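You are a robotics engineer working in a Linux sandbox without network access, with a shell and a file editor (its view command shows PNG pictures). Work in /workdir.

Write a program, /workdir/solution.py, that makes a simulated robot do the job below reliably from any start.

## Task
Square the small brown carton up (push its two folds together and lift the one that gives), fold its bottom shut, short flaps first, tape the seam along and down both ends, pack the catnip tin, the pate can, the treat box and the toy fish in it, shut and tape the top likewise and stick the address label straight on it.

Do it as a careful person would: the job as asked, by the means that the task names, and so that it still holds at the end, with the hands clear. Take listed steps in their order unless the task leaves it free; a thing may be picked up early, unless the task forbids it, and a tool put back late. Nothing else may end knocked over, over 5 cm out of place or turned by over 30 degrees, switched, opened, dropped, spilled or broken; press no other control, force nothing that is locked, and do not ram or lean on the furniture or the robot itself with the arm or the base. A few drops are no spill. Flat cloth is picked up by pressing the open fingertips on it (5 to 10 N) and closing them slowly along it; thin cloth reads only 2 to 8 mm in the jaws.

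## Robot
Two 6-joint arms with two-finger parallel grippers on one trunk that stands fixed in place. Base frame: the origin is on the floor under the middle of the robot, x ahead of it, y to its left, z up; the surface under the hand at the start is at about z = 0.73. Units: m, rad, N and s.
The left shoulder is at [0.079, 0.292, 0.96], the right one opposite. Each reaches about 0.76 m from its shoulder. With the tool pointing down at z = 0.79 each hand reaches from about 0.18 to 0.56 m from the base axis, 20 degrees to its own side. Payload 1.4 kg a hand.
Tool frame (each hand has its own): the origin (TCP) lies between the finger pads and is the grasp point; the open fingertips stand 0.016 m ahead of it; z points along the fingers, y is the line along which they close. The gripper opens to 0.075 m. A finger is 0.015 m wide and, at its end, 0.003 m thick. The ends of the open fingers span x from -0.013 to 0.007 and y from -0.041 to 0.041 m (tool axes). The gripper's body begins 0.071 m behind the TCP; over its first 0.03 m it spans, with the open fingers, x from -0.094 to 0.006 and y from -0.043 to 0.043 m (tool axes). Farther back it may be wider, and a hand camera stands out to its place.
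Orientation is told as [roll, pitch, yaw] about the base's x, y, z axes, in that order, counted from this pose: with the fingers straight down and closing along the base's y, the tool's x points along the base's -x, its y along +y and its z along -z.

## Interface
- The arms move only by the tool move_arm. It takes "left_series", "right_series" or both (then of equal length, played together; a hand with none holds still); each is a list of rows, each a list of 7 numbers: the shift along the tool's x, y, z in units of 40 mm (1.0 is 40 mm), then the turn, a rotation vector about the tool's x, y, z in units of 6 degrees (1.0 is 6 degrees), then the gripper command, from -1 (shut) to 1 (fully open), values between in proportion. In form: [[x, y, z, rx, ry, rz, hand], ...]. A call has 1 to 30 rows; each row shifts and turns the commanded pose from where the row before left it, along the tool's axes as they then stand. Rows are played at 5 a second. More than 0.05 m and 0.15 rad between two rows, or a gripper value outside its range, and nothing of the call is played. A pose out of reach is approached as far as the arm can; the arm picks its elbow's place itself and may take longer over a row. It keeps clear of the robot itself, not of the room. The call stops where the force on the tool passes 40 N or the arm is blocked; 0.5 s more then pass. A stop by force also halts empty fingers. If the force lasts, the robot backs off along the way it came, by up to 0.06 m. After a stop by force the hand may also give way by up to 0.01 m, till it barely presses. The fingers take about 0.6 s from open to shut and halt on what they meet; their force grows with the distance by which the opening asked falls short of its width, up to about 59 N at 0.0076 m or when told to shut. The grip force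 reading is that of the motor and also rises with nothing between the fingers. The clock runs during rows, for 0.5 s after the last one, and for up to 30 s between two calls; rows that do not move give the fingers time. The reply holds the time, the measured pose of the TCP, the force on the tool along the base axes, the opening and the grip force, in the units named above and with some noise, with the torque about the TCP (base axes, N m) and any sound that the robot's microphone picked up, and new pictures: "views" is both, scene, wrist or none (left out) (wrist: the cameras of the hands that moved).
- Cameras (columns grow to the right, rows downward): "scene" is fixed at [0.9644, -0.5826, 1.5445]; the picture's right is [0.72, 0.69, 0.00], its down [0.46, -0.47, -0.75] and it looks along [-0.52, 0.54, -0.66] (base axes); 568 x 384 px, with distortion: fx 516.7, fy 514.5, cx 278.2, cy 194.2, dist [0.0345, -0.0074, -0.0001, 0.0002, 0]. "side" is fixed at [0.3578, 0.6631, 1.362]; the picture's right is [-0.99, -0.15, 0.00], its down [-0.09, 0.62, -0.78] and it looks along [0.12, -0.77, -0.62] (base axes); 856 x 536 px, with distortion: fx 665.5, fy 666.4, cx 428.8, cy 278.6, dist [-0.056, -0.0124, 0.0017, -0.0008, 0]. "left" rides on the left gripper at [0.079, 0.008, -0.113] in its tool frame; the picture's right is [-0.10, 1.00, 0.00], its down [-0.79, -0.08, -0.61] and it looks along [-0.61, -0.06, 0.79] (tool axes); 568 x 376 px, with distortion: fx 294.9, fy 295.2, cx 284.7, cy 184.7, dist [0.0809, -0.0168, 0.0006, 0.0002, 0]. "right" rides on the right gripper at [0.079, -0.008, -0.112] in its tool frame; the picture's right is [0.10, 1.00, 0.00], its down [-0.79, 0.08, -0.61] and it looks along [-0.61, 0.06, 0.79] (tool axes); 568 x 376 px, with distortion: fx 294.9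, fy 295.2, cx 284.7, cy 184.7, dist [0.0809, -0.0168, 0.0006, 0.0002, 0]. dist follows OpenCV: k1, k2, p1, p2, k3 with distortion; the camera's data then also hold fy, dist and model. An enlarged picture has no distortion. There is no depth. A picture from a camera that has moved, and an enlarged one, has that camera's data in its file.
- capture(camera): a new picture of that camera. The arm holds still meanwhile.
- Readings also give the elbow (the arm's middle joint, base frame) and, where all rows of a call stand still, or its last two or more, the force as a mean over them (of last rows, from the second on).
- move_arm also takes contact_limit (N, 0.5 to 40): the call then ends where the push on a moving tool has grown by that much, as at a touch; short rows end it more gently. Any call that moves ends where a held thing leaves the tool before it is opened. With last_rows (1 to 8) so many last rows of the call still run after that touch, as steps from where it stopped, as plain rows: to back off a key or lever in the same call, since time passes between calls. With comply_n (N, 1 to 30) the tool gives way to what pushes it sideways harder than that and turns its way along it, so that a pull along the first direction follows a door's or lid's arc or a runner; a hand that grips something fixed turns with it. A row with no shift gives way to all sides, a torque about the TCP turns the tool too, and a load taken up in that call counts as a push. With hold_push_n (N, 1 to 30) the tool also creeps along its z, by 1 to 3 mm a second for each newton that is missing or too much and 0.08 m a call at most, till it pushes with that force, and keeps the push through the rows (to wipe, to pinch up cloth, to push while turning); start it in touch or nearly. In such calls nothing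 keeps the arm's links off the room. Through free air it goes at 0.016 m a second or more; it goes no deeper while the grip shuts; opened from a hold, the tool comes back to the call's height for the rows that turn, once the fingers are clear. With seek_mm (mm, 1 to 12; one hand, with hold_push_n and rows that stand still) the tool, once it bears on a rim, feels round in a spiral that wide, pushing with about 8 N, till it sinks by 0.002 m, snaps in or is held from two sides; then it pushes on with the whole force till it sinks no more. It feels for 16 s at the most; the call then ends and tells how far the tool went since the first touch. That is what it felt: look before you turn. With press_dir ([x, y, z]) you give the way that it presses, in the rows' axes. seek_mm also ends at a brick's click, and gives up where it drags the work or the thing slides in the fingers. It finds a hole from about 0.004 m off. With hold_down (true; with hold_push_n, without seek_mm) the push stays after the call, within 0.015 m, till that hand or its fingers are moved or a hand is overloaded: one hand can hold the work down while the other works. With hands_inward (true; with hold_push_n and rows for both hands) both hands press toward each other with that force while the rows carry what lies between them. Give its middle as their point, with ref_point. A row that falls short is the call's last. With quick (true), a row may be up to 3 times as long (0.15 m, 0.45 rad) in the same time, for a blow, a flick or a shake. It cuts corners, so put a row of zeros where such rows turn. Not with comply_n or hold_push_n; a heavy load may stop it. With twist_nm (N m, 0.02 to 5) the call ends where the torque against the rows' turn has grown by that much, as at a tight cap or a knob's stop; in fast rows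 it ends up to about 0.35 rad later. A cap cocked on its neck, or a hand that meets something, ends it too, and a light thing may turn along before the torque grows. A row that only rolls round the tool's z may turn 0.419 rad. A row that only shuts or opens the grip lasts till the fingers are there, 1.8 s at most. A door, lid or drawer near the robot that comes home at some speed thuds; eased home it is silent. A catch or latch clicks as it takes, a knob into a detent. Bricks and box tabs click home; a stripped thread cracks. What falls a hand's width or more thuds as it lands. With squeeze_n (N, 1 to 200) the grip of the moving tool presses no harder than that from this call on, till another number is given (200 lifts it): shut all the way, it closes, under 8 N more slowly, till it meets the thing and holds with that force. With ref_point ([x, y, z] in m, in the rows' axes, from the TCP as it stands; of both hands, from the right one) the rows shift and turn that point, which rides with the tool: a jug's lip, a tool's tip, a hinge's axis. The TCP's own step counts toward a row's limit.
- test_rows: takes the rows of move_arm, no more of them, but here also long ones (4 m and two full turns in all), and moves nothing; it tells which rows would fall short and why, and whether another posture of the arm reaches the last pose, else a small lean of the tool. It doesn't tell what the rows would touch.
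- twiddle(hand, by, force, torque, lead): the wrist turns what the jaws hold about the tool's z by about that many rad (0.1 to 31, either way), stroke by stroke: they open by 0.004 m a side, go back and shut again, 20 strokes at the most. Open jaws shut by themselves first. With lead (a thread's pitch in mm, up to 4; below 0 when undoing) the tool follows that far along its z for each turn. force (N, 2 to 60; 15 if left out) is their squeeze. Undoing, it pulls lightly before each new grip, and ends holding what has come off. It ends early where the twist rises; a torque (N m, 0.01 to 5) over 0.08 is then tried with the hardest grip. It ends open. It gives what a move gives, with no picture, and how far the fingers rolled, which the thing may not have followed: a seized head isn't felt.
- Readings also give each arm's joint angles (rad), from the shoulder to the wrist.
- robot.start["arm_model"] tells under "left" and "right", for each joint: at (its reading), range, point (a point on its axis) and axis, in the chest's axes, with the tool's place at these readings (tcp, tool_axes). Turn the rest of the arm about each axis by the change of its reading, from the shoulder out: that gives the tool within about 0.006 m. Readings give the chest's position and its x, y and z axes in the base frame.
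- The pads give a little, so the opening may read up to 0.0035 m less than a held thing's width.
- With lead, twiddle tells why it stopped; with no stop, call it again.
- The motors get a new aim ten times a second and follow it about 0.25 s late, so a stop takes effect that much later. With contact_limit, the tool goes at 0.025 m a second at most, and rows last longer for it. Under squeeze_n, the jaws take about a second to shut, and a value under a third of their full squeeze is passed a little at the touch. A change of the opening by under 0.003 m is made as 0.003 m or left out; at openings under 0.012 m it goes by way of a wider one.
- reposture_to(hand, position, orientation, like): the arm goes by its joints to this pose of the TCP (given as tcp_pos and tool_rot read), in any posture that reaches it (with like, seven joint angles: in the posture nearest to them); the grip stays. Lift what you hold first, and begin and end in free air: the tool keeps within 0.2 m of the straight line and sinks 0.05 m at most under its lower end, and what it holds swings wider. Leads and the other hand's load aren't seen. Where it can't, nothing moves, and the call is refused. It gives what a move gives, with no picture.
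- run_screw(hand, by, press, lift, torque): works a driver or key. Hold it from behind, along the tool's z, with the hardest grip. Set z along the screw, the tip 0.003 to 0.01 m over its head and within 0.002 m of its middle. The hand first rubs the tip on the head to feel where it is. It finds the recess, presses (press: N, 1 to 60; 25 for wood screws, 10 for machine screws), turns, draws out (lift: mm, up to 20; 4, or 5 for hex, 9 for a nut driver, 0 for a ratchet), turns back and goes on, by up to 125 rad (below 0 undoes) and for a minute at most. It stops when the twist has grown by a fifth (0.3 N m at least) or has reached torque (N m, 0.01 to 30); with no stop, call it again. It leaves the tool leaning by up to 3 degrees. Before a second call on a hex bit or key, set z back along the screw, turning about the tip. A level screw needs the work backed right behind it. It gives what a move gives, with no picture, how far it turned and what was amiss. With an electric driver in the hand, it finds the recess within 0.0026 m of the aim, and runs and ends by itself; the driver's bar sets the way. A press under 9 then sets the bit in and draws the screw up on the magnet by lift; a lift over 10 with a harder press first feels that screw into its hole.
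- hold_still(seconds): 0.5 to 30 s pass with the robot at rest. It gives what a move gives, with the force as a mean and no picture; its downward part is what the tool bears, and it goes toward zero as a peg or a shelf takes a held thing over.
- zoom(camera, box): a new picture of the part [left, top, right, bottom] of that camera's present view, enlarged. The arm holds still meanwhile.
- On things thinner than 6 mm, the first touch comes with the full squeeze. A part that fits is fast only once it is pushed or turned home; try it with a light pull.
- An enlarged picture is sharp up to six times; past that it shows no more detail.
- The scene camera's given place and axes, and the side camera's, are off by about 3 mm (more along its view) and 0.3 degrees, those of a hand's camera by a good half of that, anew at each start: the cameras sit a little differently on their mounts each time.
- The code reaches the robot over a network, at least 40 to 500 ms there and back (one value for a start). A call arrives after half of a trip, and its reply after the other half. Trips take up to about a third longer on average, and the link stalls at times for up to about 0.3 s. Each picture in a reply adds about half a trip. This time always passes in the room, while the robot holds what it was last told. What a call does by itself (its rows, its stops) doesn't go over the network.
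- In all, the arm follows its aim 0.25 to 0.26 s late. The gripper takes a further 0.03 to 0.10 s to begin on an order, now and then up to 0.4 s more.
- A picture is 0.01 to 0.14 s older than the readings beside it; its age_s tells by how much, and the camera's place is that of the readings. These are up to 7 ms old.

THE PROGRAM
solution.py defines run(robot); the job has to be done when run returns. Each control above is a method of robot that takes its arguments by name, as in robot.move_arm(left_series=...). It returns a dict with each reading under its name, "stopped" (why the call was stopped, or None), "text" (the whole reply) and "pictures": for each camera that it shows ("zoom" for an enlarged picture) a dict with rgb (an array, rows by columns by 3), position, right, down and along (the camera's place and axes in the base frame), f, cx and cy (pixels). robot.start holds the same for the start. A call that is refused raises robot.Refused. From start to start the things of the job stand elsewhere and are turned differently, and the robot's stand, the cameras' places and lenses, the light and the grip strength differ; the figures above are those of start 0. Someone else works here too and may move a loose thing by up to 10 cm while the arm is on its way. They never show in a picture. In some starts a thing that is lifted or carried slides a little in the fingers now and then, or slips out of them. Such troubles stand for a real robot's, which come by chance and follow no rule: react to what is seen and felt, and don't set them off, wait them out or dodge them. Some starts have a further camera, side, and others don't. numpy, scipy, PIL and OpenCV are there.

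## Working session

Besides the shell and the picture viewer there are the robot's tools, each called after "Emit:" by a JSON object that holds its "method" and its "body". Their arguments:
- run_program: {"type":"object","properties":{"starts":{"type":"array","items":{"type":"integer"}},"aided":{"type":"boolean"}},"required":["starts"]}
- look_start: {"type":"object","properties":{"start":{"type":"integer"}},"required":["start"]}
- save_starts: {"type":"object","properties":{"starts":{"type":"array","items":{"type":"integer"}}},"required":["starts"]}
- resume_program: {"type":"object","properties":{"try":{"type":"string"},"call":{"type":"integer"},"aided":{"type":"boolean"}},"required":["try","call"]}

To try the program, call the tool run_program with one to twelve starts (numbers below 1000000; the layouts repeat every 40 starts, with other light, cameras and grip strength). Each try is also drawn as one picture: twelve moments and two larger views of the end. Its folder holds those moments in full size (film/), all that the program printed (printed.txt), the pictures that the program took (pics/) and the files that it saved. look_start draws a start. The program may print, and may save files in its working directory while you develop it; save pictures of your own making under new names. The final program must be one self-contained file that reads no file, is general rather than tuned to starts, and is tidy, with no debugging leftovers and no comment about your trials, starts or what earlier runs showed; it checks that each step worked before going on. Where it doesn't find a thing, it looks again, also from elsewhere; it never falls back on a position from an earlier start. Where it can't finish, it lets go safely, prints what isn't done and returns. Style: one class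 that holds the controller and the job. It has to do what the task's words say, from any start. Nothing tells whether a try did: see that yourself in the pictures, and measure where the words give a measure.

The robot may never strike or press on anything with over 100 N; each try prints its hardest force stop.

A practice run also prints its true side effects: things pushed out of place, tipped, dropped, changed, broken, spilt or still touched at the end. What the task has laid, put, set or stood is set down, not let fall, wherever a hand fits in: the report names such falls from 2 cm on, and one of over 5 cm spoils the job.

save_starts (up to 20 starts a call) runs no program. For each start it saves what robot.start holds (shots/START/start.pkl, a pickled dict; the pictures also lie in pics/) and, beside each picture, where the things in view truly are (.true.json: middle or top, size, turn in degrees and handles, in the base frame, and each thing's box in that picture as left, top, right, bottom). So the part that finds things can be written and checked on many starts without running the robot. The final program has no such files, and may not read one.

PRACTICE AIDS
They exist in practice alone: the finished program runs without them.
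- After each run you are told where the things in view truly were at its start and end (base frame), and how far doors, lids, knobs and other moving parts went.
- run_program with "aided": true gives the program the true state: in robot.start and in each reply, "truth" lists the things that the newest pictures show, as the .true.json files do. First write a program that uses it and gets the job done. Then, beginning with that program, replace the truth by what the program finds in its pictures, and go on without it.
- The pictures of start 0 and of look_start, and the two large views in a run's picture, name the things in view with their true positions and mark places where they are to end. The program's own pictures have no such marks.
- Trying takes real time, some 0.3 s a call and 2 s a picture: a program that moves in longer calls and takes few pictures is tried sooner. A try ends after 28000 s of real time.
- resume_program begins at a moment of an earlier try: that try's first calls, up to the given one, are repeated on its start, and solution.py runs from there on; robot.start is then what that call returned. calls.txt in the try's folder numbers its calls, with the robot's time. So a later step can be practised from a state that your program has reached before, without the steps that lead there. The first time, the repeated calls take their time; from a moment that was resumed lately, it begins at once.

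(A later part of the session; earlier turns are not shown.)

```bash
cd /workdir; cat src/50_control.py src/55_planning.py src/90_job.py
```

```text
class Packer:
    """The controller of both arms and the job that they do."""

    def __init__(self, robot):
        self.robot = robot
        self.reply = robot.start
        self.command = {h: read_pose(self.reply, h) for h in HANDS}
        self.goal = {h: joints_for(h, self.command[h]) for h in HANDS}
        self.opening = {h: FULL_OPENING for h in HANDS}
        self.drift = {h: np.zeros(6) for h in HANDS}  # the way each joint last moved, -1 to 1
        self.trim = {h: np.zeros(6) for h in HANDS}
        self.push = {}  # by hand: a force to exert, and its place in the tool's frame
        self.carried = {}  # by hand: a thing's name, and the tool's pose in that thing's frame
        self.errors = {h: np.zeros(16) for h in HANDS}
        self.mount = {h: inverse(self.command[h]) @ stated_pose(self.reply["pictures"][h]) for h in HANDS}
        self.tint, self.lens = dict.fromkeys(HANDS), {}
        self.things, self.mislaid = {}, []
        self.solids = {"table": [(pose((0.7, 0, MAT - 0.02)), vec(0.55, 1, 0.02))],
                       "stand": [(pose((0, 0, 0.83)), vec(0.15, 0.45, 0.035)), (pose((-0.04, 0, 1.2)), vec(0.03, 0.03, 0.35))]}
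        self.front, self.side = 0.15, 0.6  # the mat's near and left edges
        self.shear, self.flaps = FLAT, np.zeros((2, 4))
        self.carton_seen, self.taped, self.gun_rest, self.label_hold = False, False, None, None

    # ------------------------------------------------------------ where the hands are

    def effort(self, hand, q):
        """Joint torques for what the hand carries and pushes."""
        forces = [self.push[hand]] if hand in self.push else []
        if hand in self.carried:
            name, grasp = self.carried[hand]
            forces.append((WEIGHT[name] * Z, apply(inverse(grasp), GUN_BALANCE * (name == GUN))))
        return sum((force @ jacobian(hand, q, point)[:3] for force, point in forces), np.zeros(6))

    def joints(self, hand):
        q = joints_for(hand, read_pose(self.reply, hand))
        return q - BACKLASH * self.drift[hand] - FLEX * self.effort(hand, q)

    def here(self, hand):
        """Where the tool truly is."""
        return true_pose(hand, self.joints(hand), self.errors[hand])

    def aim(self, hand):
        """Where the tool was last sent."""
        return true_pose(hand, self.goal[hand], self.errors[hand])

    def solve(self, hand, T):
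        return true_joints(hand, T, self.errors[hand])

    # ------------------------------------------------------------ moving

    def order(self, hand, q):
        """The pose to command so that the joints come to rest at q."""
        q = np.clip(q, JOINT_LOW, JOINT_HIGH)
        step = q - self.goal[hand]
        drift = np.clip(self.drift[hand] + step / 0.004, -1, 1)
        self.trim[hand] = self.trim[hand] * np.exp(-abs(step) / 0.3 - abs(drift - self.drift[hand]))
        self.goal[hand], self.drift[hand] = q, drift
        weight, effort = own_weight(hand, q), self.effort(hand, q)
        friction = FRICTION + FRICTION_PER_NM * abs(weight) + BACKLASH
        lead = SAG * weight + effort * (1 / STIFFNESS + FLEX) + 0.9 * friction * drift + self.trim[hand]
        return chain(hand, np.clip(q + lead, JOINT_LOW, JOINT_HIGH))[0]

    def send(self, tracks, again=3, **options):
        """Play joint tracks of equal length, one entry a row.

        A call also ends when something slides between the jaws. Unless it was dropped, the rest is then played.
        """
        self.carton_seen = False
        rows, entry_of_row = {h: [] for h in tracks}, []
        for index, entries in enumerate(zip(*tracks.values())):
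            orders = {h: self.order(h, q) for h, q in zip(tracks, entries)}
            parts = 1 + int(max(max(np.divide(apart(self.command[h], T), (0.048, 0.145))) for h, T in orders.items()))
            entry_of_row += [index] * parts
            for hand, T in orders.items():
                begin = self.command[hand]
                for part in range(1, parts + 1):
                    reached = blend(begin, T, part / parts)
                    step = inverse(self.command[hand]) @ reached
                    grip = -1 if hand in self.carried else np.clip(2 * self.opening[hand] / FULL_OPENING - 1, -1, 1)
                    rows[hand].append(np.r_[step[:3, 3] / 0.04, rotvec(step[:3, :3]) / np.radians(6), grip].tolist())
                    self.command[hand] = reached
        for first in range(0, len(entry_of_row), 30):
            self.reply = self.robot.move_arm(**{h + "_series": r[first:first + 30] for h, r in rows.items()}, **options)
            stop = self.reply["stopped"] or "out of reach" * ("out of reach" in self.reply["text"])
            if not stop:
                continue
            self.take_up(tracks, anchored="now the measured one" in stop)
            row = re.search(r"row (\d+)", stop)
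            if "left the tool" not in stop or not again:
                raise Trouble(f"a move did not finish: {stop}")
            for hand in list(self.carried):
                self.reply = self.robot.hold_still(seconds=1)
                self.check_hold(hand)
            index = entry_of_row[min(first + int(row[1]), len(entry_of_row)) - 1] if row else -1
            return self.send({h: track[index:] for h, track in tracks.items()}, again - 1, **options)

    def take_up(self, hands, anchored):
        """Go on from where a stopped call has left the hands."""
        for hand in hands:
            self.drift[hand], self.trim[hand] = np.zeros(6), np.zeros(6)
            self.command[hand], self.goal[hand] = read_pose(self.reply, hand), self.joints(hand)
            if not anchored:
                with contextlib.suppress(self.robot.Refused):
                    self.robot.reposture_to(hand=hand, position=self.reply[hand + "_tcp_pos"],
                                            orientation=self.reply[hand + "_tool_rot"])

    def move(self, speed=0.12, **paths):
        """Take each named hand in straight lines through a pose or a list of poses, in step."""
        paths = {h: [self.aim(h)] + (p if isinstance(p, list) else [p]) for h, p in paths.items()}
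        tracks = {h: [] for h in paths}
        for leg in range(len(next(iter(paths.values()))) - 1):
            length = max(max(np.multiply(apart(p[leg], p[leg + 1]), (1, 0.25))) for p in paths.values())
            count = max(1, int(np.ceil(length / (0.2 * speed) - 0.01)))
            for hand, p in paths.items():
                tracks[hand] += [self.solve(hand, blend(p[leg], p[leg + 1], (i + 1) / count)) for i in range(count)]
        self.send(tracks)

    def turn_joints(self, **ends):
        count = 2 + int(max(np.max(abs(q - self.goal[h])) for h, q in ends.items()) / 0.1)
        self.send({h: np.linspace(self.goal[h], q, count + 1)[1:] for h, q in ends.items()})

    def stay(self, *hands, rows=1, **options):
        """Give the hands time, and their present push and opening."""
        self.send({h: [self.goal[h]] * rows for h in hands}, **options)

    def settle(self, *hands, point=TIP * Z, within=0.0015, tries=4):
        """Work off what friction has left between a point of each tool and its aim.

        Joints go on in their last direction where that will do, as turning one back is less exact.
        """
        scale = vec(1, 1, 1, 0.07, 0.07, 0.07)
        for _ in range(tries):
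            late = []
            for hand in hands:
                here, aim, q = self.here(hand), self.aim(hand), self.joints(hand)
                error = scale * np.r_[apply(aim, point) - apply(here, point), rotvec(aim[:3, :3] @ here[:3, :3].T)]
                if np.linalg.norm(error) < within:
                    continue
                way = np.where(self.drift[hand] < 0, -1.0, 1.0)
                J = scale[:, None] * jacobian(hand, q, point) * way
                steps = nnls(np.vstack([np.c_[J, -J], np.diag([0.03] * 6 + [0.12] * 6)]), np.r_[error, np.zeros(12)])[0]
                onward, back = np.minimum(steps[:6], 0.04), np.minimum(steps[6:], 0.04)
                turned = back > 0.0025
                self.trim[hand] = np.where(turned, q - self.goal[hand] - way * back, self.trim[hand] + way * onward)
                self.drift[hand] = np.where(turned, -way, np.where(onward > 0.001, way, self.drift[hand]))
                late.append(hand)
            if not late:
                return
            self.stay(*late)

    def grip(self, squeeze=200, **openings):
        """Set the jaws of each named hand and give them time."""
        self.opening.update(openings)
        self.stay(*openings, rows=2, squeeze_n=squeeze)

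    def jaws(self, hand):
        return self.reply[hand + "_opening"]

    def lag(self, hand):
        """From where the fingertips are to where they were sent."""
        return apply(self.aim(hand), TIP * Z) - apply(self.here(hand), TIP * Z)

    # ------------------------------------------------------------ choosing poses and ways

    def posture(self, hand, T):
        """Joint angles for a pose, good enough for planning."""
        errors = self.errors[hand]
        return joints_for(hand, shifted(T, -errors[6:9] - errors[12:15])) - errors[:6]

    def margin(self, hand, *poses):
        """How far the joints keep from their limits in all of these poses."""
        return min(joint_margin(self.posture(hand, T)) for T in poses)

    def held_balls(self, hand):
        if hand not in self.carried:
            return np.zeros((0, 4))
        name, grasp = self.carried[hand]
        if name in HELD_BALLS:
            return placed(inverse(grasp), HELD_BALLS[name])
        middle, half = PARTS[name][0]
        return placed(inverse(grasp), outline(2 * half[0], 2 * half[1], middle[2] - half[2]))

    def balls(self, hand, q=None):
        errors = self.errors[hand]
        opening = GRIPPED[self.carried[hand][0]] if hand in self.carried else self.opening[hand]
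        carried = np.vstack([hand_balls(hand, opening), self.held_balls(hand)])
        balls = arm_balls(hand, (self.goal[hand] if q is None else q) + errors[:6], carried)
        return balls + np.r_[errors[6:9] + errors[12:15], 0]

    def boxes(self, *but, also=()):
        """Everything that is in the way, the table first."""
        return stacked([box for name, boxes in self.solids.items() if name not in but for box in boxes] + list(also))

    def ease(self, hand, poses, boxes, arms=(), least=-np.inf):
        """1 where the joints and the arm have all the room they need in these poses, under 0 where they have none.

        The fingertips and what they hold may touch the table. The reckoning is cut short once it is under `least`.
        """
        postures = [self.posture(hand, T) for T in poses]
        ease = min(1, min(map(joint_margin, postures)) / EASY_MARGIN)
        for q in postures:
            if ease <= least:
                break
            balls = self.balls(hand, q)
            gaps = ball_gaps(balls, boxes)
            gaps[0, :12] += np.repeat((1, 0.018, 0.008), 4)
            gaps[0, HAND_BALLS:-LINK_BALLS] = 1
            ease = min(ease, min([gaps.min()] + [gap_between(balls, arm) for arm in arms]) / EASY_GAP)
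        return ease

    @staticmethod
    def best(rate, *choices, enough=0.97):
        """The best rating and the picks that give it, one from each list; the first that are good `enough` will do."""
        top, chosen = -np.inf, None
        for picks in itertools.product(*choices):
            rating = rate(top + 0.02, *picks)
            if rating > top + 0.02:
                top, chosen = rating, picks
            if top >= enough:
                break
        return top, chosen

    def pick(self, hand, plan, *choices, but=(), also=(), enough=0.97):
        """The choices for which `plan` gives the easiest poses."""
        boxes = self.boxes(*but, also=also)
        ease, picks = self.best(lambda least, *p: self.ease(hand, plan(*p), boxes, least=least), *choices, enough=enough)
        self.note("pick", hand, round(ease, 2), picks)  #dev
        require(ease >= 0, f"the {hand} arm has no room for its next move")
        return picks

    def way_room(self, hand, stops, boxes, arm, least):
        """By how much an arm has more room than it needs on its way through these postures."""
        legs = [np.linspace(a, b, 1 + int(abs(b - a) @ JOINT_REACH / 0.015), endpoint=False) for a, b in zip(stops, stops[1:])]
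        way = np.vstack(legs + [stops[-1]])

        def gap(q):
            balls = self.balls(hand, q)
            return min(ball_gaps(balls, boxes).min(), gap_between(balls, arm))

        count = np.arange(len(way))
        needs = np.minimum(np.minimum(gap(way[0]) + 0.002 * count, gap(way[-1]) + 0.002 * count[::-1]) - 0.004, 0.025)
        room = np.inf
        for i in np.argsort(count % 4, kind="stable"):
            room = min(room, gap(way[i]) - needs[i])
            if room <= least:
                break
        return room

    def travel(self, hand, target):
        """Take a hand to a pose or a posture, round whatever is in the way."""
        begin, end = self.goal[hand], self.solve(hand, target) if target.ndim == 2 else target
        boxes, arm = self.boxes(), self.balls(OTHER[hand])
        lifts = [lift * vec(0, -1, 0, 0, 0, 0) for lift in (0, 0.15, 0.3, 0.5, 0.8)]
        detours = np.random.default_rng(0).normal(vec(0, -0.3, 0, 0, 0, 0), 0.4, (200, 6))
        ways = [[begin + a, end + b] for a in lifts for b in lifts] + [[(begin + end) / 2 + d] for d in detours[:100]]
        ways += [[begin + a / 2, end + b / 2] for a, b in zip(detours, detours[::-1])]
        ways = [np.array([begin, *np.clip(way, JOINT_LOW, JOINT_HIGH), end]) for way in ways]
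        most, chosen = -np.inf, None
        for stops in sorted(ways, key=lambda stops: np.linalg.norm(np.diff(stops, axis=0) * JOINT_REACH, axis=1).sum()):
            room = self.way_room(hand, stops, boxes, arm, most)
            if room > most:
                most, chosen = room, stops
            if most >= 0:
                break
        if most < 0: self.note("travel", hand, "room", most)  #dev
        require(most > -0.02, f"the {hand} arm finds no free way")
        legs = [np.linspace(a, b, 2 + int(abs(b - a).max() / 0.1))[1:] for a, b in zip(chosen, chosen[1:])]
        self.send({hand: np.vstack(legs)})

    def park(self, *hands):
        for hand in hands:
            if not np.allclose(self.goal[hand], PARKED * MIRROR[hand]):
                self.opening[hand] = 0.0
                self.travel(hand, PARKED * MIRROR[hand])

    # ------------------------------------------------------------ the job

    def back_off(self, park=True):
        """Take the hands off what they press or pinch, set down what they carry and park them."""
        working = [h for h in HANDS if h in self.push or CARTON in self.solids
                   and ball_gaps(self.balls(h), stacked(self.solids[CARTON])).min() < 0.004]
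        self.push.clear()
        if working:
            self.opening.update({h: max(self.opening[h], 0.012) for h in working})
            self.move(0.08, **{h: [self.here(h), shifted(self.here(h) @ pose(-0.02 * Z), 0.03 * Z)] for h in working})
        for hand in sorted(HANDS, key=lambda h: h in self.carried):
            if hand in self.carried and self.carried[hand][0] != LABEL:
                self.put_down(hand, self.things[self.carried[hand][0]])
            if park:
                self.park(hand)
        while self.mislaid:
            name = self.mislaid.pop()
            self.find(name, self.things[name][:3, 3])

    def achieve(self, done, act, tries=4, park=True):
        """Act until a check shows that a step is done."""
        complaint = "repeated tries had no effect"
        for _ in range(tries):
            if done():
                return
            for action in (act, lambda: self.back_off(park)):
                try:
                    action()
                except (Trouble, self.robot.Refused) as trouble:
                    complaint = str(trouble)
                    self.troubled(complaint)  #dev
        require(done(), complaint)
```

```bash
cd /workdir; cat src/70_goods.py; cut -c1-200 runs/062_start8/notes.txt | head -36; cut -c1-200 runs/062_start26/notes.txt | sed -n 1,38p
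```

```text
    # ------------------------------------------------------------ carrying things

    def remember(self, name, T):
        self.things[name] = T
        self.solids[name] = (carton_panels(T, self.shear, self.flaps) if name == CARTON
                             else [(T @ pose(middle), vec(*half)) for middle, half in PARTS[name]])

    @contextlib.contextmanager
    def as_if_holding(self, hand, name, grasp):
        real, self.carried = self.carried, {**self.carried, hand: (name, grasp)}
        try:
            yield
        finally:
            self.carried = real

    def check_hold(self, hand):
        name, grasp = self.carried[hand]
        if self.jaws(hand) < GRIPPED[name] / 2:
            T = self.here(hand) @ inverse(grasp)
            del self.carried[hand]
            self.remember(name, level(*T[:2, 3], self.things[name][2, 3], yaw_of(T)))
            self.mislaid.append(name)
            raise Trouble(f"the {name} is not in the hand")

    def pick_up(self, hand, name, grasp):
        """Take a thing, after a last look at it from close by."""
        expected = self.things[name]
        self.park(OTHER[hand])
        self.travel(hand, shifted(expected @ grasp, HOVER * Z))
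        self.see(name, hand)
        distance, angle = apart(expected, self.things[name])
        require(distance < 0.015 and angle < 0.25, f"the {name} is not where it was")
        target = self.things[name] @ grasp
        self.move(**{hand: shifted(target, 0.03 * Z)})
        self.settle(hand, within=0.003)
        self.move(0.06, **{hand: target})
        self.settle(hand, tries=2)
        self.grip(200 if name == GUN else SOFT_SQUEEZE, **{hand: 0.0})
        self.carried[hand] = name, grasp
        del self.solids[name]
        self.move(0.06, **{hand: shifted(target, 0.03 * Z)})
        self.check_hold(hand)

    def put_down(self, hand, T):
        name, grasp = self.carried[hand]
        self.travel(hand, shifted(T @ grasp, 0.03 * Z))
        self.check_hold(hand)
        self.move(0.04, **{hand: shifted(T @ grasp, -0.002 * Z)})
        self.release(hand, T, 0.02)
        self.move(**{hand: shifted(T @ grasp, HOVER * Z)})

    def release(self, hand, T, play):
        name, _ = self.carried.pop(hand)
        self.remember(name, T)
        self.stay(hand)
        self.grip(**{hand: GRIPPED[name] + play})

    # ------------------------------------------------------------ the goods

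    def packing_grasp(self, name, T):
        """How easily the right hand takes a thing at T in the way that packing needs, and that grasp."""
        self.opening[RIGHT] = GRIPPED[name] + 0.022
        boxes = self.boxes(name)
        grasps = [grasp_on(name, yaw, STOWAGE[name][3]) for yaw in grasp_yaws(name)]
        ease, (grasp,) = self.best(lambda least, G: self.ease(RIGHT, hovering(T @ G), boxes, least=least), grasps, enough=0.7)
        return ease, grasp

    def is_aside(self, name):
        T = self.things[name]
        return T[1, 3] < min(-0.29, self.side - 0.73) and self.packing_grasp(name, T)[0] > 0.35

    def set_aside(self, name):
        """Take one of the goods to a free place on the right, or else nearer to the right arm."""
        T, boxes, options = self.things[name], self.boxes(name), []
        for hand in (RIGHT, LEFT):
            self.opening[hand] = GRIPPED[name] + 0.022

            def rate(least, askew, lean, tilt, yaw):
                return self.ease(hand, hovering(T @ grasp_on(name, yaw + askew, tilt, lean)), boxes, least=least)

            ease, picks = self.best(rate, (0,) if name in ROUND else (0, 0.35, -0.35), (0, 0.2, -0.2, 0.4, -0.4),
                                    (0, -0.2, 0.2, -0.4, -0.55, -0.7, -0.8, -0.88), grasp_yaws(name), enough=0.45)
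            options.append((ease, hand, grasp_on(name, picks[3] + picks[0], picks[2], picks[1]), grasp_on(name, *picks[:1:-1])))
            self.note("pick", name, hand, round(ease, 2), picks)  #dev
            if ease > 0.1:
                break
        ease, hand, grasp, aligned = max(options, key=lambda option: option[0])
        if ease < 0:
            return self.rake(name)
        edge = min(-0.31, self.side - 0.75)
        spots = sorted(itertools.product(np.arange(self.front + 0.05, 0.65, 0.03), np.arange(-0.7, 0.3, 0.03)),
                       key=lambda spot: np.hypot(spot[0] - 0.34, spot[1] + 0.45) + 2 * max(0, spot[1] - edge))
        others = self.boxes("table", name)

        def rate_place(least, spot, turn):
            place = level(*spot, MAT, yaw_of(T) + turn)
            room = min(ball_gaps(placed(place, outline(*SIZE[name][:2], 0.005)), others).min() / 0.04 - 0.4,
                       1 if spot[1] < edge else 0.2)
            room = room if room <= least else min(room, self.ease(hand, hovering(place @ aligned), boxes, least=least))
            return room if room <= max(least, 0.3) else min(room, max(self.packing_grasp(name, place)[0], 0.3))

        room, (spot, turn) = self.best(rate_place, spots, (0, -0.5, 0.5, -1, 1, -1.5, 1.5), enough=0.55)
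        self.note("pick", "spot", round(room, 2), vec(*spot), turn)  #dev
        require(room > 0, f"there is no free place for the {name}")
        self.pick_up(hand, name, grasp)
        self.carried[hand] = name, aligned
        self.put_down(hand, level(*spot, MAT, yaw_of(T) + turn))

    def rake(self, name):
        """Draw a thing that is too far to be gripped nearer, with the fingertips on its top."""
        top = self.things[name][:3, 3] + SIZE[name][2] * Z
        hand = LEFT if top[1] > 0 else RIGHT
        self.opening[hand] = 0.012
        outward = np.arctan2(top[1] - 0.3 * SIGN[hand], top[0] - 0.06)

        def plan(tilt, roll):
            T = level(*top, outward) @ tool(0 * Z, X * np.sin(tilt) - Z * np.cos(tilt), Y) @ level(0, 0, 0, roll)
            return [shifted(T, 0.03 * Z), T, shifted(T, -0.06 * heading(outward))]

        above, on, drawn = plan(*self.pick(hand, plan, (0.8, 0.9, 1.0, 1.1), (0, 0.5, -0.5), but=(name,), enough=0.4))
        self.park(OTHER[hand])
        self.travel(hand, above)
        self.push[hand] = -2.5 * Z, TIP * Z
        self.move(0.04, **{hand: [on, drawn]})
        self.push.clear()
        self.move(**{hand: shifted(drawn, HOVER * Z)})
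        self.see(name, hand)

    def clear_mat(self):
        for name in sorted(SIZE, key=lambda name: np.linalg.norm(self.things[name][:2, 3] - (0.06, -0.3))):
            self.achieve(lambda: self.is_aside(name), lambda: self.set_aside(name), tries=6, park=False)

    def way_out(self, T, slide):
        """Poses of the right hand that lead up out of the carton from T, each nudged to where it has most room."""
        boxes, scale = self.boxes("table"), vec(1, 1, 0, 8, 8, 8)

        def nudged(T, x):
            return pose(T[:3, 3] + (x * scale)[:3], rot((x * scale)[3:]) @ T[:3, :3])

        def misfit(x, T):
            q = self.posture(RIGHT, nudged(T, x))
            room = np.r_[ball_gaps(self.balls(RIGHT, q), boxes).min(0), joint_margins(q) / 8]
            return np.r_[np.maximum(1 - room / EASY_GAP, 0) ** 2, 20 * x]

        way = [T, shifted(T, 0.003 * Z - slide), shifted(T, 0.02 * Z - slide)]
        while way[-1][2, 3] < MAT + 0.235:
            T = shifted(way[-1], 0.02 * Z)
            way.append(nudged(T, least_squares(misfit, np.zeros(6), args=(T,), x_scale=0.005, max_nfev=12).x))
        self.note("pick", "way", [round(self.ease(RIGHT, [T], self.boxes(*SIZE)), 2) for T in way])  #dev
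        return way

    def packing_ease(self, K, least):
        return self.ease(RIGHT, [T for name in STOWAGE for T in hovering(K @ stowed(name)[1])], self.boxes(CARTON, *SIZE), least=least)

    def stow(self, name):
        """Set one of the goods down on its place in the carton."""
        self.bring_carton(self.packing_ease, *PACKING_PLACE)
        ease, grasp = self.packing_grasp(name, self.things[name])
        if ease < 0.1:
            return self.set_aside(name)
        self.pick_up(RIGHT, name, grasp)
        K = self.things[CARTON]
        self.see_carton()
        require(apart(K, self.things[CARTON])[0] < 0.02, "the carton is not where it was")
        place, target = (self.things[CARTON] @ T for T in stowed(name))
        way = self.way_out(target, STOWAGE[name][2] * K[:3, 0])
        self.travel(RIGHT, way[-1])
        self.check_hold(RIGHT)
        for stretch in (way[:7:-1], way[7:3:-1], way[3::-1]):
            self.settle(RIGHT, within=0.0025, tries=2)
            self.move(0.06, right=stretch)
            self.err("stow", RIGHT)  #dev
            require(np.linalg.norm(self.lag(RIGHT)) < 0.014, "the hand does not get into the carton")
        self.snap("in", K[:3, 3] + .1 * Z, .45, ("scene",))  #dev
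        self.release(RIGHT, place, 0.01)
        self.move(0.08, right=way[1:])

    def is_packed(self, name):
        return all(abs(apply(inverse(self.things[CARTON]), self.things[name][:3, 3])) < (LENGTH / 2, WIDTH / 2, 0.06))

    def spread_flaps(self):
        def spreading_ease(K, least):
            return 1.3 * min(self.straddling_plan(K, hand, pair, SPREADING, least / 1.3)[0] for hand in HANDS)

        pair = SHORT if self.flaps[0, SHORT::2].max() > -0.3 else LONG
        self.bring_carton(spreading_ease, *PACKING_PLACE)
        self.spread_pair(pair)

    def pack(self):
        """Bend the flaps outward, so that the hand fits in, and set the goods down inside."""
        self.achieve(lambda: self.see_carton() and self.flaps[0].max() < -0.3, self.spread_flaps, tries=6)
        for name in STOWAGE:
            self.achieve(lambda: self.is_packed(name), lambda: self.stow(name), tries=6)
[42 77s] calibration left 13 [ -3.  -3. -14. -61.  -6. -30. -14.   4.   4.  -1.  -0.   7.  -7.  -6.  -3.  -3.] [-0.008 -0.005  0.   ] [0.8 0.6 0.3 0.7 0.5 1.  1.4 0.5 0.5 0.7 0.5 0.  0.3]
[42 77s] calibration right 13 [  3.   9.  -9.  -3. -22.  13.   1.   2.   4.   1. -14.   4.  -7.  -4.   0.  14.] [-0.008 -0.005  0.   ] [0.3 0.9 0.7 0.4 0.8 0.5 1.7 1.1 0.9 7.2 0.8 0.3 1.5]
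[42 77s] mat 0.33 0.42
[42 77s] see instruction card 0.71 [0.804 0.052] 10
[42 77s] see label feeder 0.58 [ 0.666 -0.281] -9
[42 77s] see tape gun 0.68 [0.416 0.317] 2
[42 77s] see catnip tin 0.72 [ 0.473 -0.227] 0
[42 77s] see pate can 0.68 [ 0.347 -0.284] 0
[42 77s] see treat box 0.63 [ 0.713 -0.041] 105
[42 77s] see toy fish 0.74 [ 0.548 -0.285] 119
[42 77s] see carton 0.79 [0.461 0.008 0.738] yaw -76 up 0 shear 2 [0. 0. 0. 0.]
[42 77s] offset [-0.005 -0.004 -0.   ] [-0.008 -0.005  0.   ]
[43 108s] DONE survey real 191 cpu 42
[43 108s] pick pate can right 1 [0, 0, 0, 1.4]
[43 108s] pick spot 1 [ 0.38 -0.46] 0
[45 114s] see pate can 0.69 [ 0.349 -0.285] 0
[55 127s] pick catnip tin right 1.0 [0, 0, 0, 1.4]
[55 127s] pick spot 0.59 [ 0.38 -0.37] 0
[57 130s] see catnip tin 0.66 [ 0.474 -0.229] 0
[69 146s] pick toy fish right 0.57 [0.35, 0, -0.55, 0.0]
[69 146s] pick spot 0.69 [ 0.41 -0.55] 1.5
[71 150s] see toy fish 0.55 [ 0.545 -0.284] 118
[83 169s] pick treat box right -4.34 [-0.35, 0.4, -0.88, 3.14]
[83 169s] pick treat box left -4.6 [0.35, -0.4, -0.88, 0.0]
[83 169s] pick right 0.45 [1.0, 0.5]
[87 179s] see treat box 0.59 [ 0.709 -0.042] 107
[87 179s] off treat box [-5. -1.  0.] 1.6 tilt 0
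[87 179s] pick treat box right -4.26 [-0.35, 0.4, -0.88, 3.14]
[87 179s] pick treat box left -4.42 [0.35, -0.4, -0.88, 0.0]
[87 179s] pick right 0.42 [0.9, 0.5]
[91 188s] see treat box 0.64 [ 0.71  -0.043] 105
[91 188s] off treat box [-4. -2.  0.] 0.2 tilt 0
[91 188s] pick treat box right -4.11 [-0.35, 0.4, -0.88, 3.14]
[91 188s] pick treat box left -4.5 [0.35, -0.4, -0.88, 0.0]
[91 188s] pick right 0.45 [1.0, 0.5]
[95 194s] see treat box 0.61 [ 0.71  -0.041] 107
[42 85s] calibration left 13 [  1.  10.   7.  -5.   5.   3.   4.  -1.   7.  -1. -23.   1.  -5.  -5.   0. -88.] [-0.005 -0.005  0.   ] [0.8 1.2 0.3 0.2 1.  1.4 0.6 0.8 0.1 0.7 0.8 0.5 1.6]
[42 85s] calibration right 11 [ -4.   5.   8.   3.  36. -26.   7.  -3.   7.  -2. -23.  -4.  -5.  -6.   0. 183.] [-0.005 -0.005  0.   ] [0.5 0.9 0.8 0.6 0.9 1.6 1.5 0.9 1.  1.2 1.4]
[42 85s] mat 0.182 0.568
[42 85s] see instruction card 0.64 [0.64  0.281] -5
[42 85s] see label feeder 0.62 [ 0.468 -0.078] -9
[42 85s] see tape gun 0.61 [0.282 0.48 ] 1
[42 85s] see catnip tin 0.61 [ 0.245 -0.123] 0
[42 85s] see pate can 0.61 [ 0.332 -0.136] 0
[42 85s] see treat box 0.59 [ 0.3   -0.032] -8
[42 85s] see toy fish 0.73 [ 0.434 -0.185] -172
[42 85s] see carton 0.75 [0.304 0.202 0.738] yaw -104 up 0 shear 2 [0. 0. 0. 0.]
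[42 85s] offset [-0.006 -0.005 -0.   ] [-0.005 -0.005  0.   ]
[43 85s] no truth tape gun
[44 117s] DONE survey real 203 cpu 40
[44 117s] pick catnip tin right 1 [0, 0, 0, 2.09]
[44 117s] pick spot 1 [ 0.352 -0.46 ] 0
[46 123s] see catnip tin 0.7 [ 0.245 -0.121] 0
[57 142s] pick pate can right 0.48 [0, 0, -0.2, 2.79]
[57 142s] pick spot 0.6 [ 0.262 -0.43 ] 1.5
[59 146s] see pate can 0.61 [ 0.333 -0.136] 0
[71 168s] pick treat box right 0.48 [0, 0, 0, 3.14]
[71 168s] pick spot 0.72 [ 0.382 -0.37 ] 0
[73 175s] see treat box 0.65 [ 0.3   -0.032] -8
[85 193s] pick toy fish right 0.48 [0, 0, -0.7, 0.0]
[85 193s] pick spot 0.73 [ 0.352 -0.55 ] 0
[87 198s] see toy fish 0.4 [ 0.437 -0.186] -172
[89 205s] see toy fish 0.7 [ 0.434 -0.184] -176
[89 205s] off toy fish [0. 1. 0.] 3.7 tilt 0
[89 205s] off toy fish [0. 1. 0.] 3.7 tilt 0
[96 216s] TROUBLE the toy fish is not in the hand check_hold < pick_up < set_aside < achieve
[98 216s] SNAP trouble bb=0 bt=0 bw=178 ft=0 rb=-0 rt=-0 rw=2
[100 224s] see toy fish 0.69 [ 0.434 -0.184] -176
[100 224s] off toy fish [-1.  2.  0.] 3.7 tilt 0
[100 224s] pick toy fish right 0.45 [0, 0, -0.8, 0.0]
[100 224s] pick spot 0.79 [ 0.352 -0.55 ] 0
[103 234s] see toy fish 0.33 [ 0.447 -0.187] 179
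[105 246s] see toy fish 0.69 [ 0.434 -0.186] -172
[113 259s] TROUBLE the toy fish is not in the hand check_hold < pick_up < set_aside < achieve
```

```bash
cd /workdir; sed -n 1,290p src/75_carton.py
```

```text
    # ------------------------------------------------------------ places for the carton

    def spots(self, near):
        spots = itertools.product(np.arange(max(0.28, self.front + 0.07), 0.55, 0.02), np.arange(-0.14, 0.29, 0.02))
        return sorted(spots, key=lambda spot: np.linalg.norm(np.subtract(spot, near)))

    def room_gauge(self, begin, shear):
        """A function that rates the room round the carton at the end of a way from `begin`; -1 if the way is not free."""
        edges = np.pad(probes(carton_looks(np.eye(4), shear, self.flaps), 0.03)[0], ((0, 0), (0, 1)))
        others = self.boxes("table", CARTON, *filter(self.is_packed, SIZE))

        def gap(K):
            return ball_gaps(placed(K, edges), others).min()

        needed = min(gap(begin), 0.012) - 0.002
        return lambda *way: gap(way[-1]) / EASY_GAP if all(gap(K) > needed for K in way[::-1]) else -1

    def next_stop(self, target, room, detours=True):
        """The end of the first straight leg of a free way that takes the carton to `target`, if there is one."""
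        def is_free(*stops):
            return all(room(blend(A, B, part)) > -1 for part in (1, 0.5, 0.25, 0.75, 0.125, 0.375, 0.625, 0.875)
                       for A, B in zip((K, *stops), stops))

        K = self.things[CARTON]
        spots = self.spots((K + target)[:2, 3] / 2) if detours else []
        turns = [[pose((*spot, K[2, 3]), T[:3, :3]) for T in (K, target)] for spot in spots]
        ways = [[], *([T] for turn in turns for T in turn), *turns]
        return next(((way + [target])[0] for way in ways if is_free(*way, target)), None)

    def bring_carton(self, rate, near, yaws):
        """See to it that the carton is at a place that `rate` likes."""
        self.see_carton()
        flat = self.shear < 0.25
        K = self.things[CARTON] if flat else self.carton_frame(heading(yaws[0]))
        room = self.room_gauge(K, self.shear)

        def at(spot, yaw):
            return pose((*spot, K[2, 3]), rot((yaw - yaw_of(K)) * Z) @ K[:3, :3])

        def rating(K, least=-np.inf):
            return room(K) if room(K) <= least else min(room(K), rate(K, least))

        def rate_place(least, detours, spot, yaw):
            worth = rating(at(spot, yaw), max(least, 0) + 0.3 * detours) - 0.3 * detours
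            return worth if worth > max(least, 0) and self.next_stop(at(spot, yaw), room, detours) is not None else -1

        top, (_, *place) = self.best(rate_place, (False, True), self.spots(near), yaws, enough=0.7)
        self.note("pick", "place", round(top, 2), _, vec(*place[0]), round(place[1], 2), "now", round(rating(K), 2))  #dev
        require(max(top, rating(K)) > 0, "there is no place for the carton where the arms can work on it")

        def is_there():
            self.see_carton()
            K = self.things[CARTON]
            distance, angle = apart(K, at(*place))
            return angle < 0.3 and K[0, 3] > self.front + 0.05 and (rating(K) > min(top, 0.8) / 2 or distance + angle / 5 < 0.012)

        def carry():
            stop = self.next_stop(at(*place), self.room_gauge(self.things[CARTON], self.shear))
            require(stop is not None, "the carton's way is blocked")
            return self.drag_flat(stop) if flat else self.shift_carton(stop)

        self.achieve(is_there, carry, tries=9)

    # ------------------------------------------------------------ squaring the carton up

    def squaring_plan(self, K, least=-np.inf):
        """How easily the folds of the carton at K are pushed together, and how far each hand is skewed for it."""
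        boxes, ease, skews = self.boxes(CARTON), 1, {}
        self.opening = dict(FOLD_OPENING)
        for hand in HANDS:
            def rate(least, skew):
                T = fold_pose(K, self.shear, hand, self.shear, skew)
                last = fold_pose(K, self.shear, hand, 1.83, skew)
                return self.ease(hand, [shifted(T, -0.015 * SIGN[hand] * K[:3, 0]), last, shifted(last, 0.02 * Z)], boxes, least=least)

            if ease > least:
                rating, (skews[hand],) = self.best(rate, SIGN[hand] * vec(0, 0.35, 0.6, -0.3), enough=0.6)
                ease = min(ease, rating)
        return ease, skews

    def squaring_ease(self, K, least):
        ease = min((K[0, 3] - 0.18 * abs(K[0, 0]) - self.front - 0.04) / EASY_GAP, self.squaring_plan(K, least)[0])
        for slid in (0, 0.04):
            squared = level(*K[:2, 3], MAT, yaw_of(K)) @ pose(slid * X) @ stance_pose(ON_LONG_WALL, 1.4, self.flaps)
            ease = ease if ease <= least else min(ease, 1.5 * self.tipping_plan(squared, 1.4, least / 1.5)[0])
        return ease

    def drag_flat(self, target):
        """Press on the flat carton and slide it as far toward `target` as the room and one hold allow."""
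        K, boxes = self.things[CARTON], self.boxes(CARTON)
        centre, turn = K[:3, 3], wrap(yaw_of(target) - yaw_of(K))
        self.opening = {h: 0.05 for h in HANDS}
        room = self.room_gauge(K, self.shear)

        def moved(by, angle, part=1):
            return pose(centre + part * by, rot(part * angle * Z)) @ pose(-centre)

        def hold(hand, spot, motion):
            outward = unit((spot - (0.06, 0.3 * SIGN[hand], 0)) * (1, 1, 0))
            poses = [tool(np.r_[spot[:2], MAT + 0.01], tilt * outward - Z, np.cross(Z, outward)) for tilt in (0, 0.25, 0.5)]
            ease, (T,) = self.best(lambda least, T: self.ease(hand, [T, motion @ T], boxes, least=least), poses, enough=0.3)
            on_table = min(spot[0], apply(motion, spot)[0]) > self.front + 0.01
            return {hand: T} if ease > 0.15 and on_table else {}

        def holds(by, angle):
            if room(*(moved(by, angle, part) @ K for part in np.arange(1, 9) / 8)) == -1:
                return {}
            for skew in (0, -0.4, 0.4):
                arm = heading(SQUARE + skew - angle / 2)
                arm *= 0.13 if abs(arm @ K[:3, 2]) < 0.7 else 0.105
                both = {**hold(LEFT, centre + arm, moved(by, angle)), **hold(RIGHT, centre - arm, moved(by, angle))}
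                if len(both) == 2 and min(gap_between(*(self.balls(h, self.posture(h, moved(by, angle, part) @ T)) for h, T in both.items()))
                                          for part in (0, 1)) > 0.005:
                    return both
            return {} if angle else hold(LEFT, centre, moved(by, 0)) or hold(RIGHT, centre, moved(by, 0))

        whole = (target - K)[:3, 3]
        steps = [(part * whole, part * turn) for part in vec(1, 0.6, 0.3) * 0.8 / max(0.8, abs(turn))]
        for by, angle in steps + [(np.r_[spot - centre[:2], 0], 0) for spot in self.spots((0.36, 0))]:
            poses = holds(by, angle)
            if poses:
                break
        self.note("pick", "drag", list(poses), centre, by, np.degrees([turn, angle]))  #dev
        require(poses, "the flat carton cannot be slid into place")
        for hand, T in poses.items():
            self.travel(hand, shifted(T, 0.03 * Z))
        self.move(0.04, **poses)
        motion = moved(by, angle)
        self.push = {h: (2 * unit((motion @ T - T)[:3, 3] - 1e-6 * Z) - 5 * Z, TIP * Z) for h, T in poses.items()}
        self.move(0.06, **{h: [moved(by, angle, part) @ T for part in (0, 0.25, 0.5, 0.75, 1)] for h, T in poses.items()})
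        self.remember(CARTON, motion @ K)

    def push_folds(self):
        """Push the two folds together, lift the one that gives, and take it well past square as card springs back."""
        if self.shear < 0.25:
            self.bring_carton(self.squaring_ease, *SQUARING_PLACE)
        K, first = self.things[CARTON], self.shear
        skews, inward = self.squaring_plan(K)[1], {h: SIGN[h] * K[:3, 0] for h in HANDS}

        def at(shear, back=0.0, up=0.0):
            return {h: shifted(fold_pose(K, first, h, shear, skews[h]), up * Z - back * inward[h]) for h in HANDS}

        def press(force, shear, down=0.0):
            slope = np.arctan2(WIDTH * np.sin(shear), LENGTH + WIDTH * np.cos(shear))
            self.push = {LEFT: (force * np.cos(slope) * inward[LEFT] - (1.5 + force / 8) * Z, TIP * Z),
                         RIGHT: (force * (np.cos(slope) * inward[RIGHT] - np.sin(slope) * Z) - down * Z, TIP * Z)}

        def check(limit):
            require(max(np.linalg.norm(self.lag(h)) for h in HANDS) < limit, "a fold has slipped off the fingertips")

        for hand, T in at(first, 0.015, 0.04).items():
            self.travel(hand, T)
        self.move(**at(first, 0.014, 0.008))
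        self.settle(*HANDS)
        press(0, first, 2)
        self.move(0.03, **at(first, 0.012, -0.001 - 0.006 * (first > 0.1)))
        self.move(0.02, **at(first, 0, -0.001 - 0.006 * (first > 0.1)))
        for force in np.unique(np.minimum((4, 7, 12, 18), np.interp(first, *FOLD_FORCE))):
            press(force, first, 1.5 * (force < 7))
            self.stay(*HANDS, rows=2)
            if force == 7:
                self.move(0.03, right=at(first, 0, 0.015)[RIGHT])
            check(0.025 + 0.02 * (first > 0.1))
        self.shear = 1.4
        self.remember(CARTON, pose(np.r_[K[:2, 3], MAT + WIDTH / 2 + BOARD], K[:3, :3]))
        for shear, force in zip(*FOLD_FORCE):
            if shear > first + 0.05:
                press(force, shear)
                self.move(0.05, **at(shear))
                check(0.04)

        def lean(shear, force):
            self.push = {RIGHT: (force * unit(0.35 * inward[RIGHT] - Z), TIP * Z)}
            self.move(0.05, right=at(shear)[RIGHT])

        lean(1.83, 5)
        self.move(left=at(1.83, 0.04, 0.03)[LEFT])
        self.turn_joints(left=self.goal[LEFT] + vec(0.35, -0.4, 0, 0, 0, 0))
        lean(2.1, 4)
        lean(2.32, 4)
        self.robot.hold_still(seconds=SETTING)
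        for shear, force in ((2.06, 2), (1.8, 1), (1.54, 0), (1.22, 0)):
            lean(shear, force)
        self.move(right=at(1.22, 0.03, 0.03)[RIGHT])

    def square_up(self):
        self.achieve(lambda: self.see_carton() and self.shear > 1.25, self.push_folds, tries=6)

    # ------------------------------------------------------------ turning and moving the carton

    def tipping_plan(self, K, shear, least=-np.inf):
        """How easily the lying carton at K is lifted by its uppermost flap; the hand, its way, and where the carton lands."""
        panels, ahead, axis = carton_panels(K, shear, self.flaps), -K[:3, 2], np.cross(K[:3, 2], Z)
        wall, half = max(panels[:4], key=lambda panel: panel[0][2, 3])
        hinge = wall @ pose(half[2] * Z)
        foot = np.r_[(K[:3, 3] + np.max((box_corners(panels) - K[:3, 3]) @ ahead) * ahead)[:2], MAT]
        angles, room, boxes = np.linspace(0.12, SQUARE, 9), self.room_gauge(K, shear), self.boxes(CARTON)

        def motions(spot, sliding):
            slide = vec(*spot, MAT) - (K[2, 3] - MAT) * ahead - foot
            return [pose(foot + part * slide + 0.012 * np.sin(np.pi * part) * Z, rot(angle * axis)) @ pose(-foot)
                    for angle, part in zip(angles, np.clip((angles - 0.12) / sliding, 0, 1))]

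        def plan(motion, first, last, skew, flip):
            grasp = tool(vec(-0.04 * skew, 0, 0.038), skew * X - Z, flip * Y)
            way = [M @ hinge @ pose(R=rot((angle - np.clip(angle + 0.3, first, last)) * X)) @ grasp for M, angle in zip(motion, angles)]
            entry = shifted(way[0], apply(hinge, vec(-0.04 * skew, 0, 0.024)) - apply(way[0], TIP * Z))
            return [entry @ pose(-0.07 * Z), entry] + way + [way[-1] @ pose(-0.05 * Z)]

        spots = [spot for spot in self.spots((0.41, np.clip(K[1, 3], -0.03, 0.12))) if spot[0] > self.front + 0.085]
        every = (motions(spot, sliding) for sliding in (1.1, 0.5) for spot in spots)
        free = list(itertools.islice((motion for motion in every if room(*(M @ K for M in motion)) > 1.2), 0, 25, 8))
        if not free:
            return -1, None, None, None
        self.opening = {h: 0.07 for h in HANDS}
        ease, (*picks, hand) = self.best(lambda floor, *p: self.ease(p[-1], plan(*p[:-1]), boxes, least=max(least, floor)), free,
                                         (0.6, 0.75), (1.35, 1.2), (0.45, -0.45, 0, 0.8, -0.8), (1, -1), HANDS, enough=0.5)
        return ease, hand, plan(*picks), picks[0][-1] @ K

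    def tip_up(self):
        """Pinch the uppermost flap of the lying carton and lift it until the carton stands on its other end."""
        K = self.things[CARTON]
        ease, hand, way, standing = self.tipping_plan(K, self.shear)
        self.note("pick", "tip up", round(ease, 2), hand, ease > 0 and standing[:2, 3])  #dev
        require(ease > 0, "no arm can tip the carton up")
        self.travel(hand, shifted(way[0], -0.02 * Z))
        self.move(0.08, **{hand: way[1]})
        self.opening[hand] = 0.01
        self.move(0.05, **{hand: way[2]})
        self.pinch(hand)
        self.snap("pinch", K[:3, 3] + .05 * Z, .6, ("scene",))  #dev
        self.remember(CARTON, standing)
        self.move(0.08, **{hand: way[3:-3]})
        self.snap("mid", K[:3, 3] + .05 * Z, .6, ("scene",))  #dev
        self.move(0.04, **{hand: way[-3:-1]})
        self.snap("up", K[:3, 3] + .05 * Z, .6, ("scene",)); self.err("up", hand)  #dev
        self.grip(**{hand: 0.03})
        self.move(**{hand: way[-1]})

    def pinch(self, *hands):
        self.grip(FLAP_SQUEEZE, **{h: 0.0 for h in hands})
        require(min(map(self.jaws, hands)) > 0.0012, "the flap is not between the fingers")

    def roll_over(self):
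        """Clamp the upturned carton near an upper corner, lift it till it hangs and lay it on its far short wall."""
        K = self.carton_frame(X)
        ahead, across, height = K[:3, 0], np.cross(Z, K[:3, 0]), 2 * LONG_HINGE + FLAP + BOARD / 2
        foot = np.r_[(K[:3, 3] + (LENGTH / 2 + BOARD) * ahead)[:2], MAT]
        radius = (height - 0.025) * Z - (LENGTH - 0.018) * ahead
        upright = np.arctan2(-radius @ ahead, radius[2])
        stages = [(0, 0, 0.045, 0.015), (0, 0, 0, 0.01), *((upright * part, 0.6 * part, 0, 0) for part in np.arange(6) / 5),
                  (upright, 0.7, 0.008, 0), (upright, 1, 0.008, 0),
                  *((angle, 1, 0, 0) for angle in np.linspace(upright + 0.1, SQUARE, 5)),
                  (SQUARE, 1, 0, 0.012), (SQUARE, 1, 0.045, 0.015)]

        def motion(spot, angle, part, up):
            slide = vec(*spot, MAT) - height / 2 * ahead - foot
            return pose(foot + part * slide + up * Z, rot(angle * across)) @ pose(-foot)

        def plan(hand, spot, tilt, swing, lean):
            corner = foot + radius + SIGN[hand] * (WIDTH / 2 + BOARD) * across
            return [pad_on(hand, apply(motion(spot, angle, part, up), corner + SIGN[hand] * out * across), across, tilt,
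                           lean - swing * min(1, angle / upright), FULL_OPENING) for angle, part, up, out in stages]

        def rate(least, spot):
            ease = room(*(motion(spot, *stage[:3]) @ K for stage in stages[1:-1])) / 2
            self.opening = {h: FULL_OPENING for h in HANDS}
            for hand in HANDS if ease > least else ():
                rating, styles[hand, spot] = self.best(
                    lambda floor, *p: self.ease(hand, plan(hand, spot, *p), boxes, least=max(least, floor)),
                    (0.75, 0.85), (0.6, 0.3, 0), (0.5, 0.7, 0.2, 0.9), enough=0.5)
                ease = min(ease, rating)
            return ease if ease <= least else min(ease, self.tipping_plan(motion(spot, SQUARE, 1, 0) @ K, SQUARE, least)[0])

        room, boxes, styles = self.room_gauge(K, self.shear), self.boxes(CARTON), {}
        ease, (spot,) = self.best(rate, [s for s in self.spots((0.45, 0.03)) if s[0] > self.front + 0.09], enough=0.4)
        self.note("pick", "roll over", round(ease, 2), vec(*spot), [styles.get((h, spot)) for h in HANDS])  #dev
        require(ease > 0, "there is no room to turn the carton over")
        self.opening, ways = {h: FULL_OPENING for h in HANDS}, {h: plan(h, spot, *styles[h, spot]) for h in HANDS}
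        for hand in HANDS:
            self.travel(hand, ways[hand][0])
        self.move(0.08, **{h: way[1] for h, way in ways.items()})
        self.settle(*HANDS, tries=2)
        self.push = {h: (-5 * SIGN[h] * across, vec(0, SIGN[h] * FULL_OPENING / 2, TIP)) for h in HANDS}
        self.move(0.03, **{h: way[2] for h, way in ways.items()})
        self.err("clamp", *HANDS)  #dev
        self.move(0.06, **{h: way[3:8] for h, way in ways.items()})
        self.snap("hang", K[:3, 3] + .05 * Z, .7, ("scene",)); self.err("hang", *HANDS)  #dev
        require((self.lag(LEFT) - self.lag(RIGHT)) @ across < 0.02, "the carton has slipped from the hands")
```

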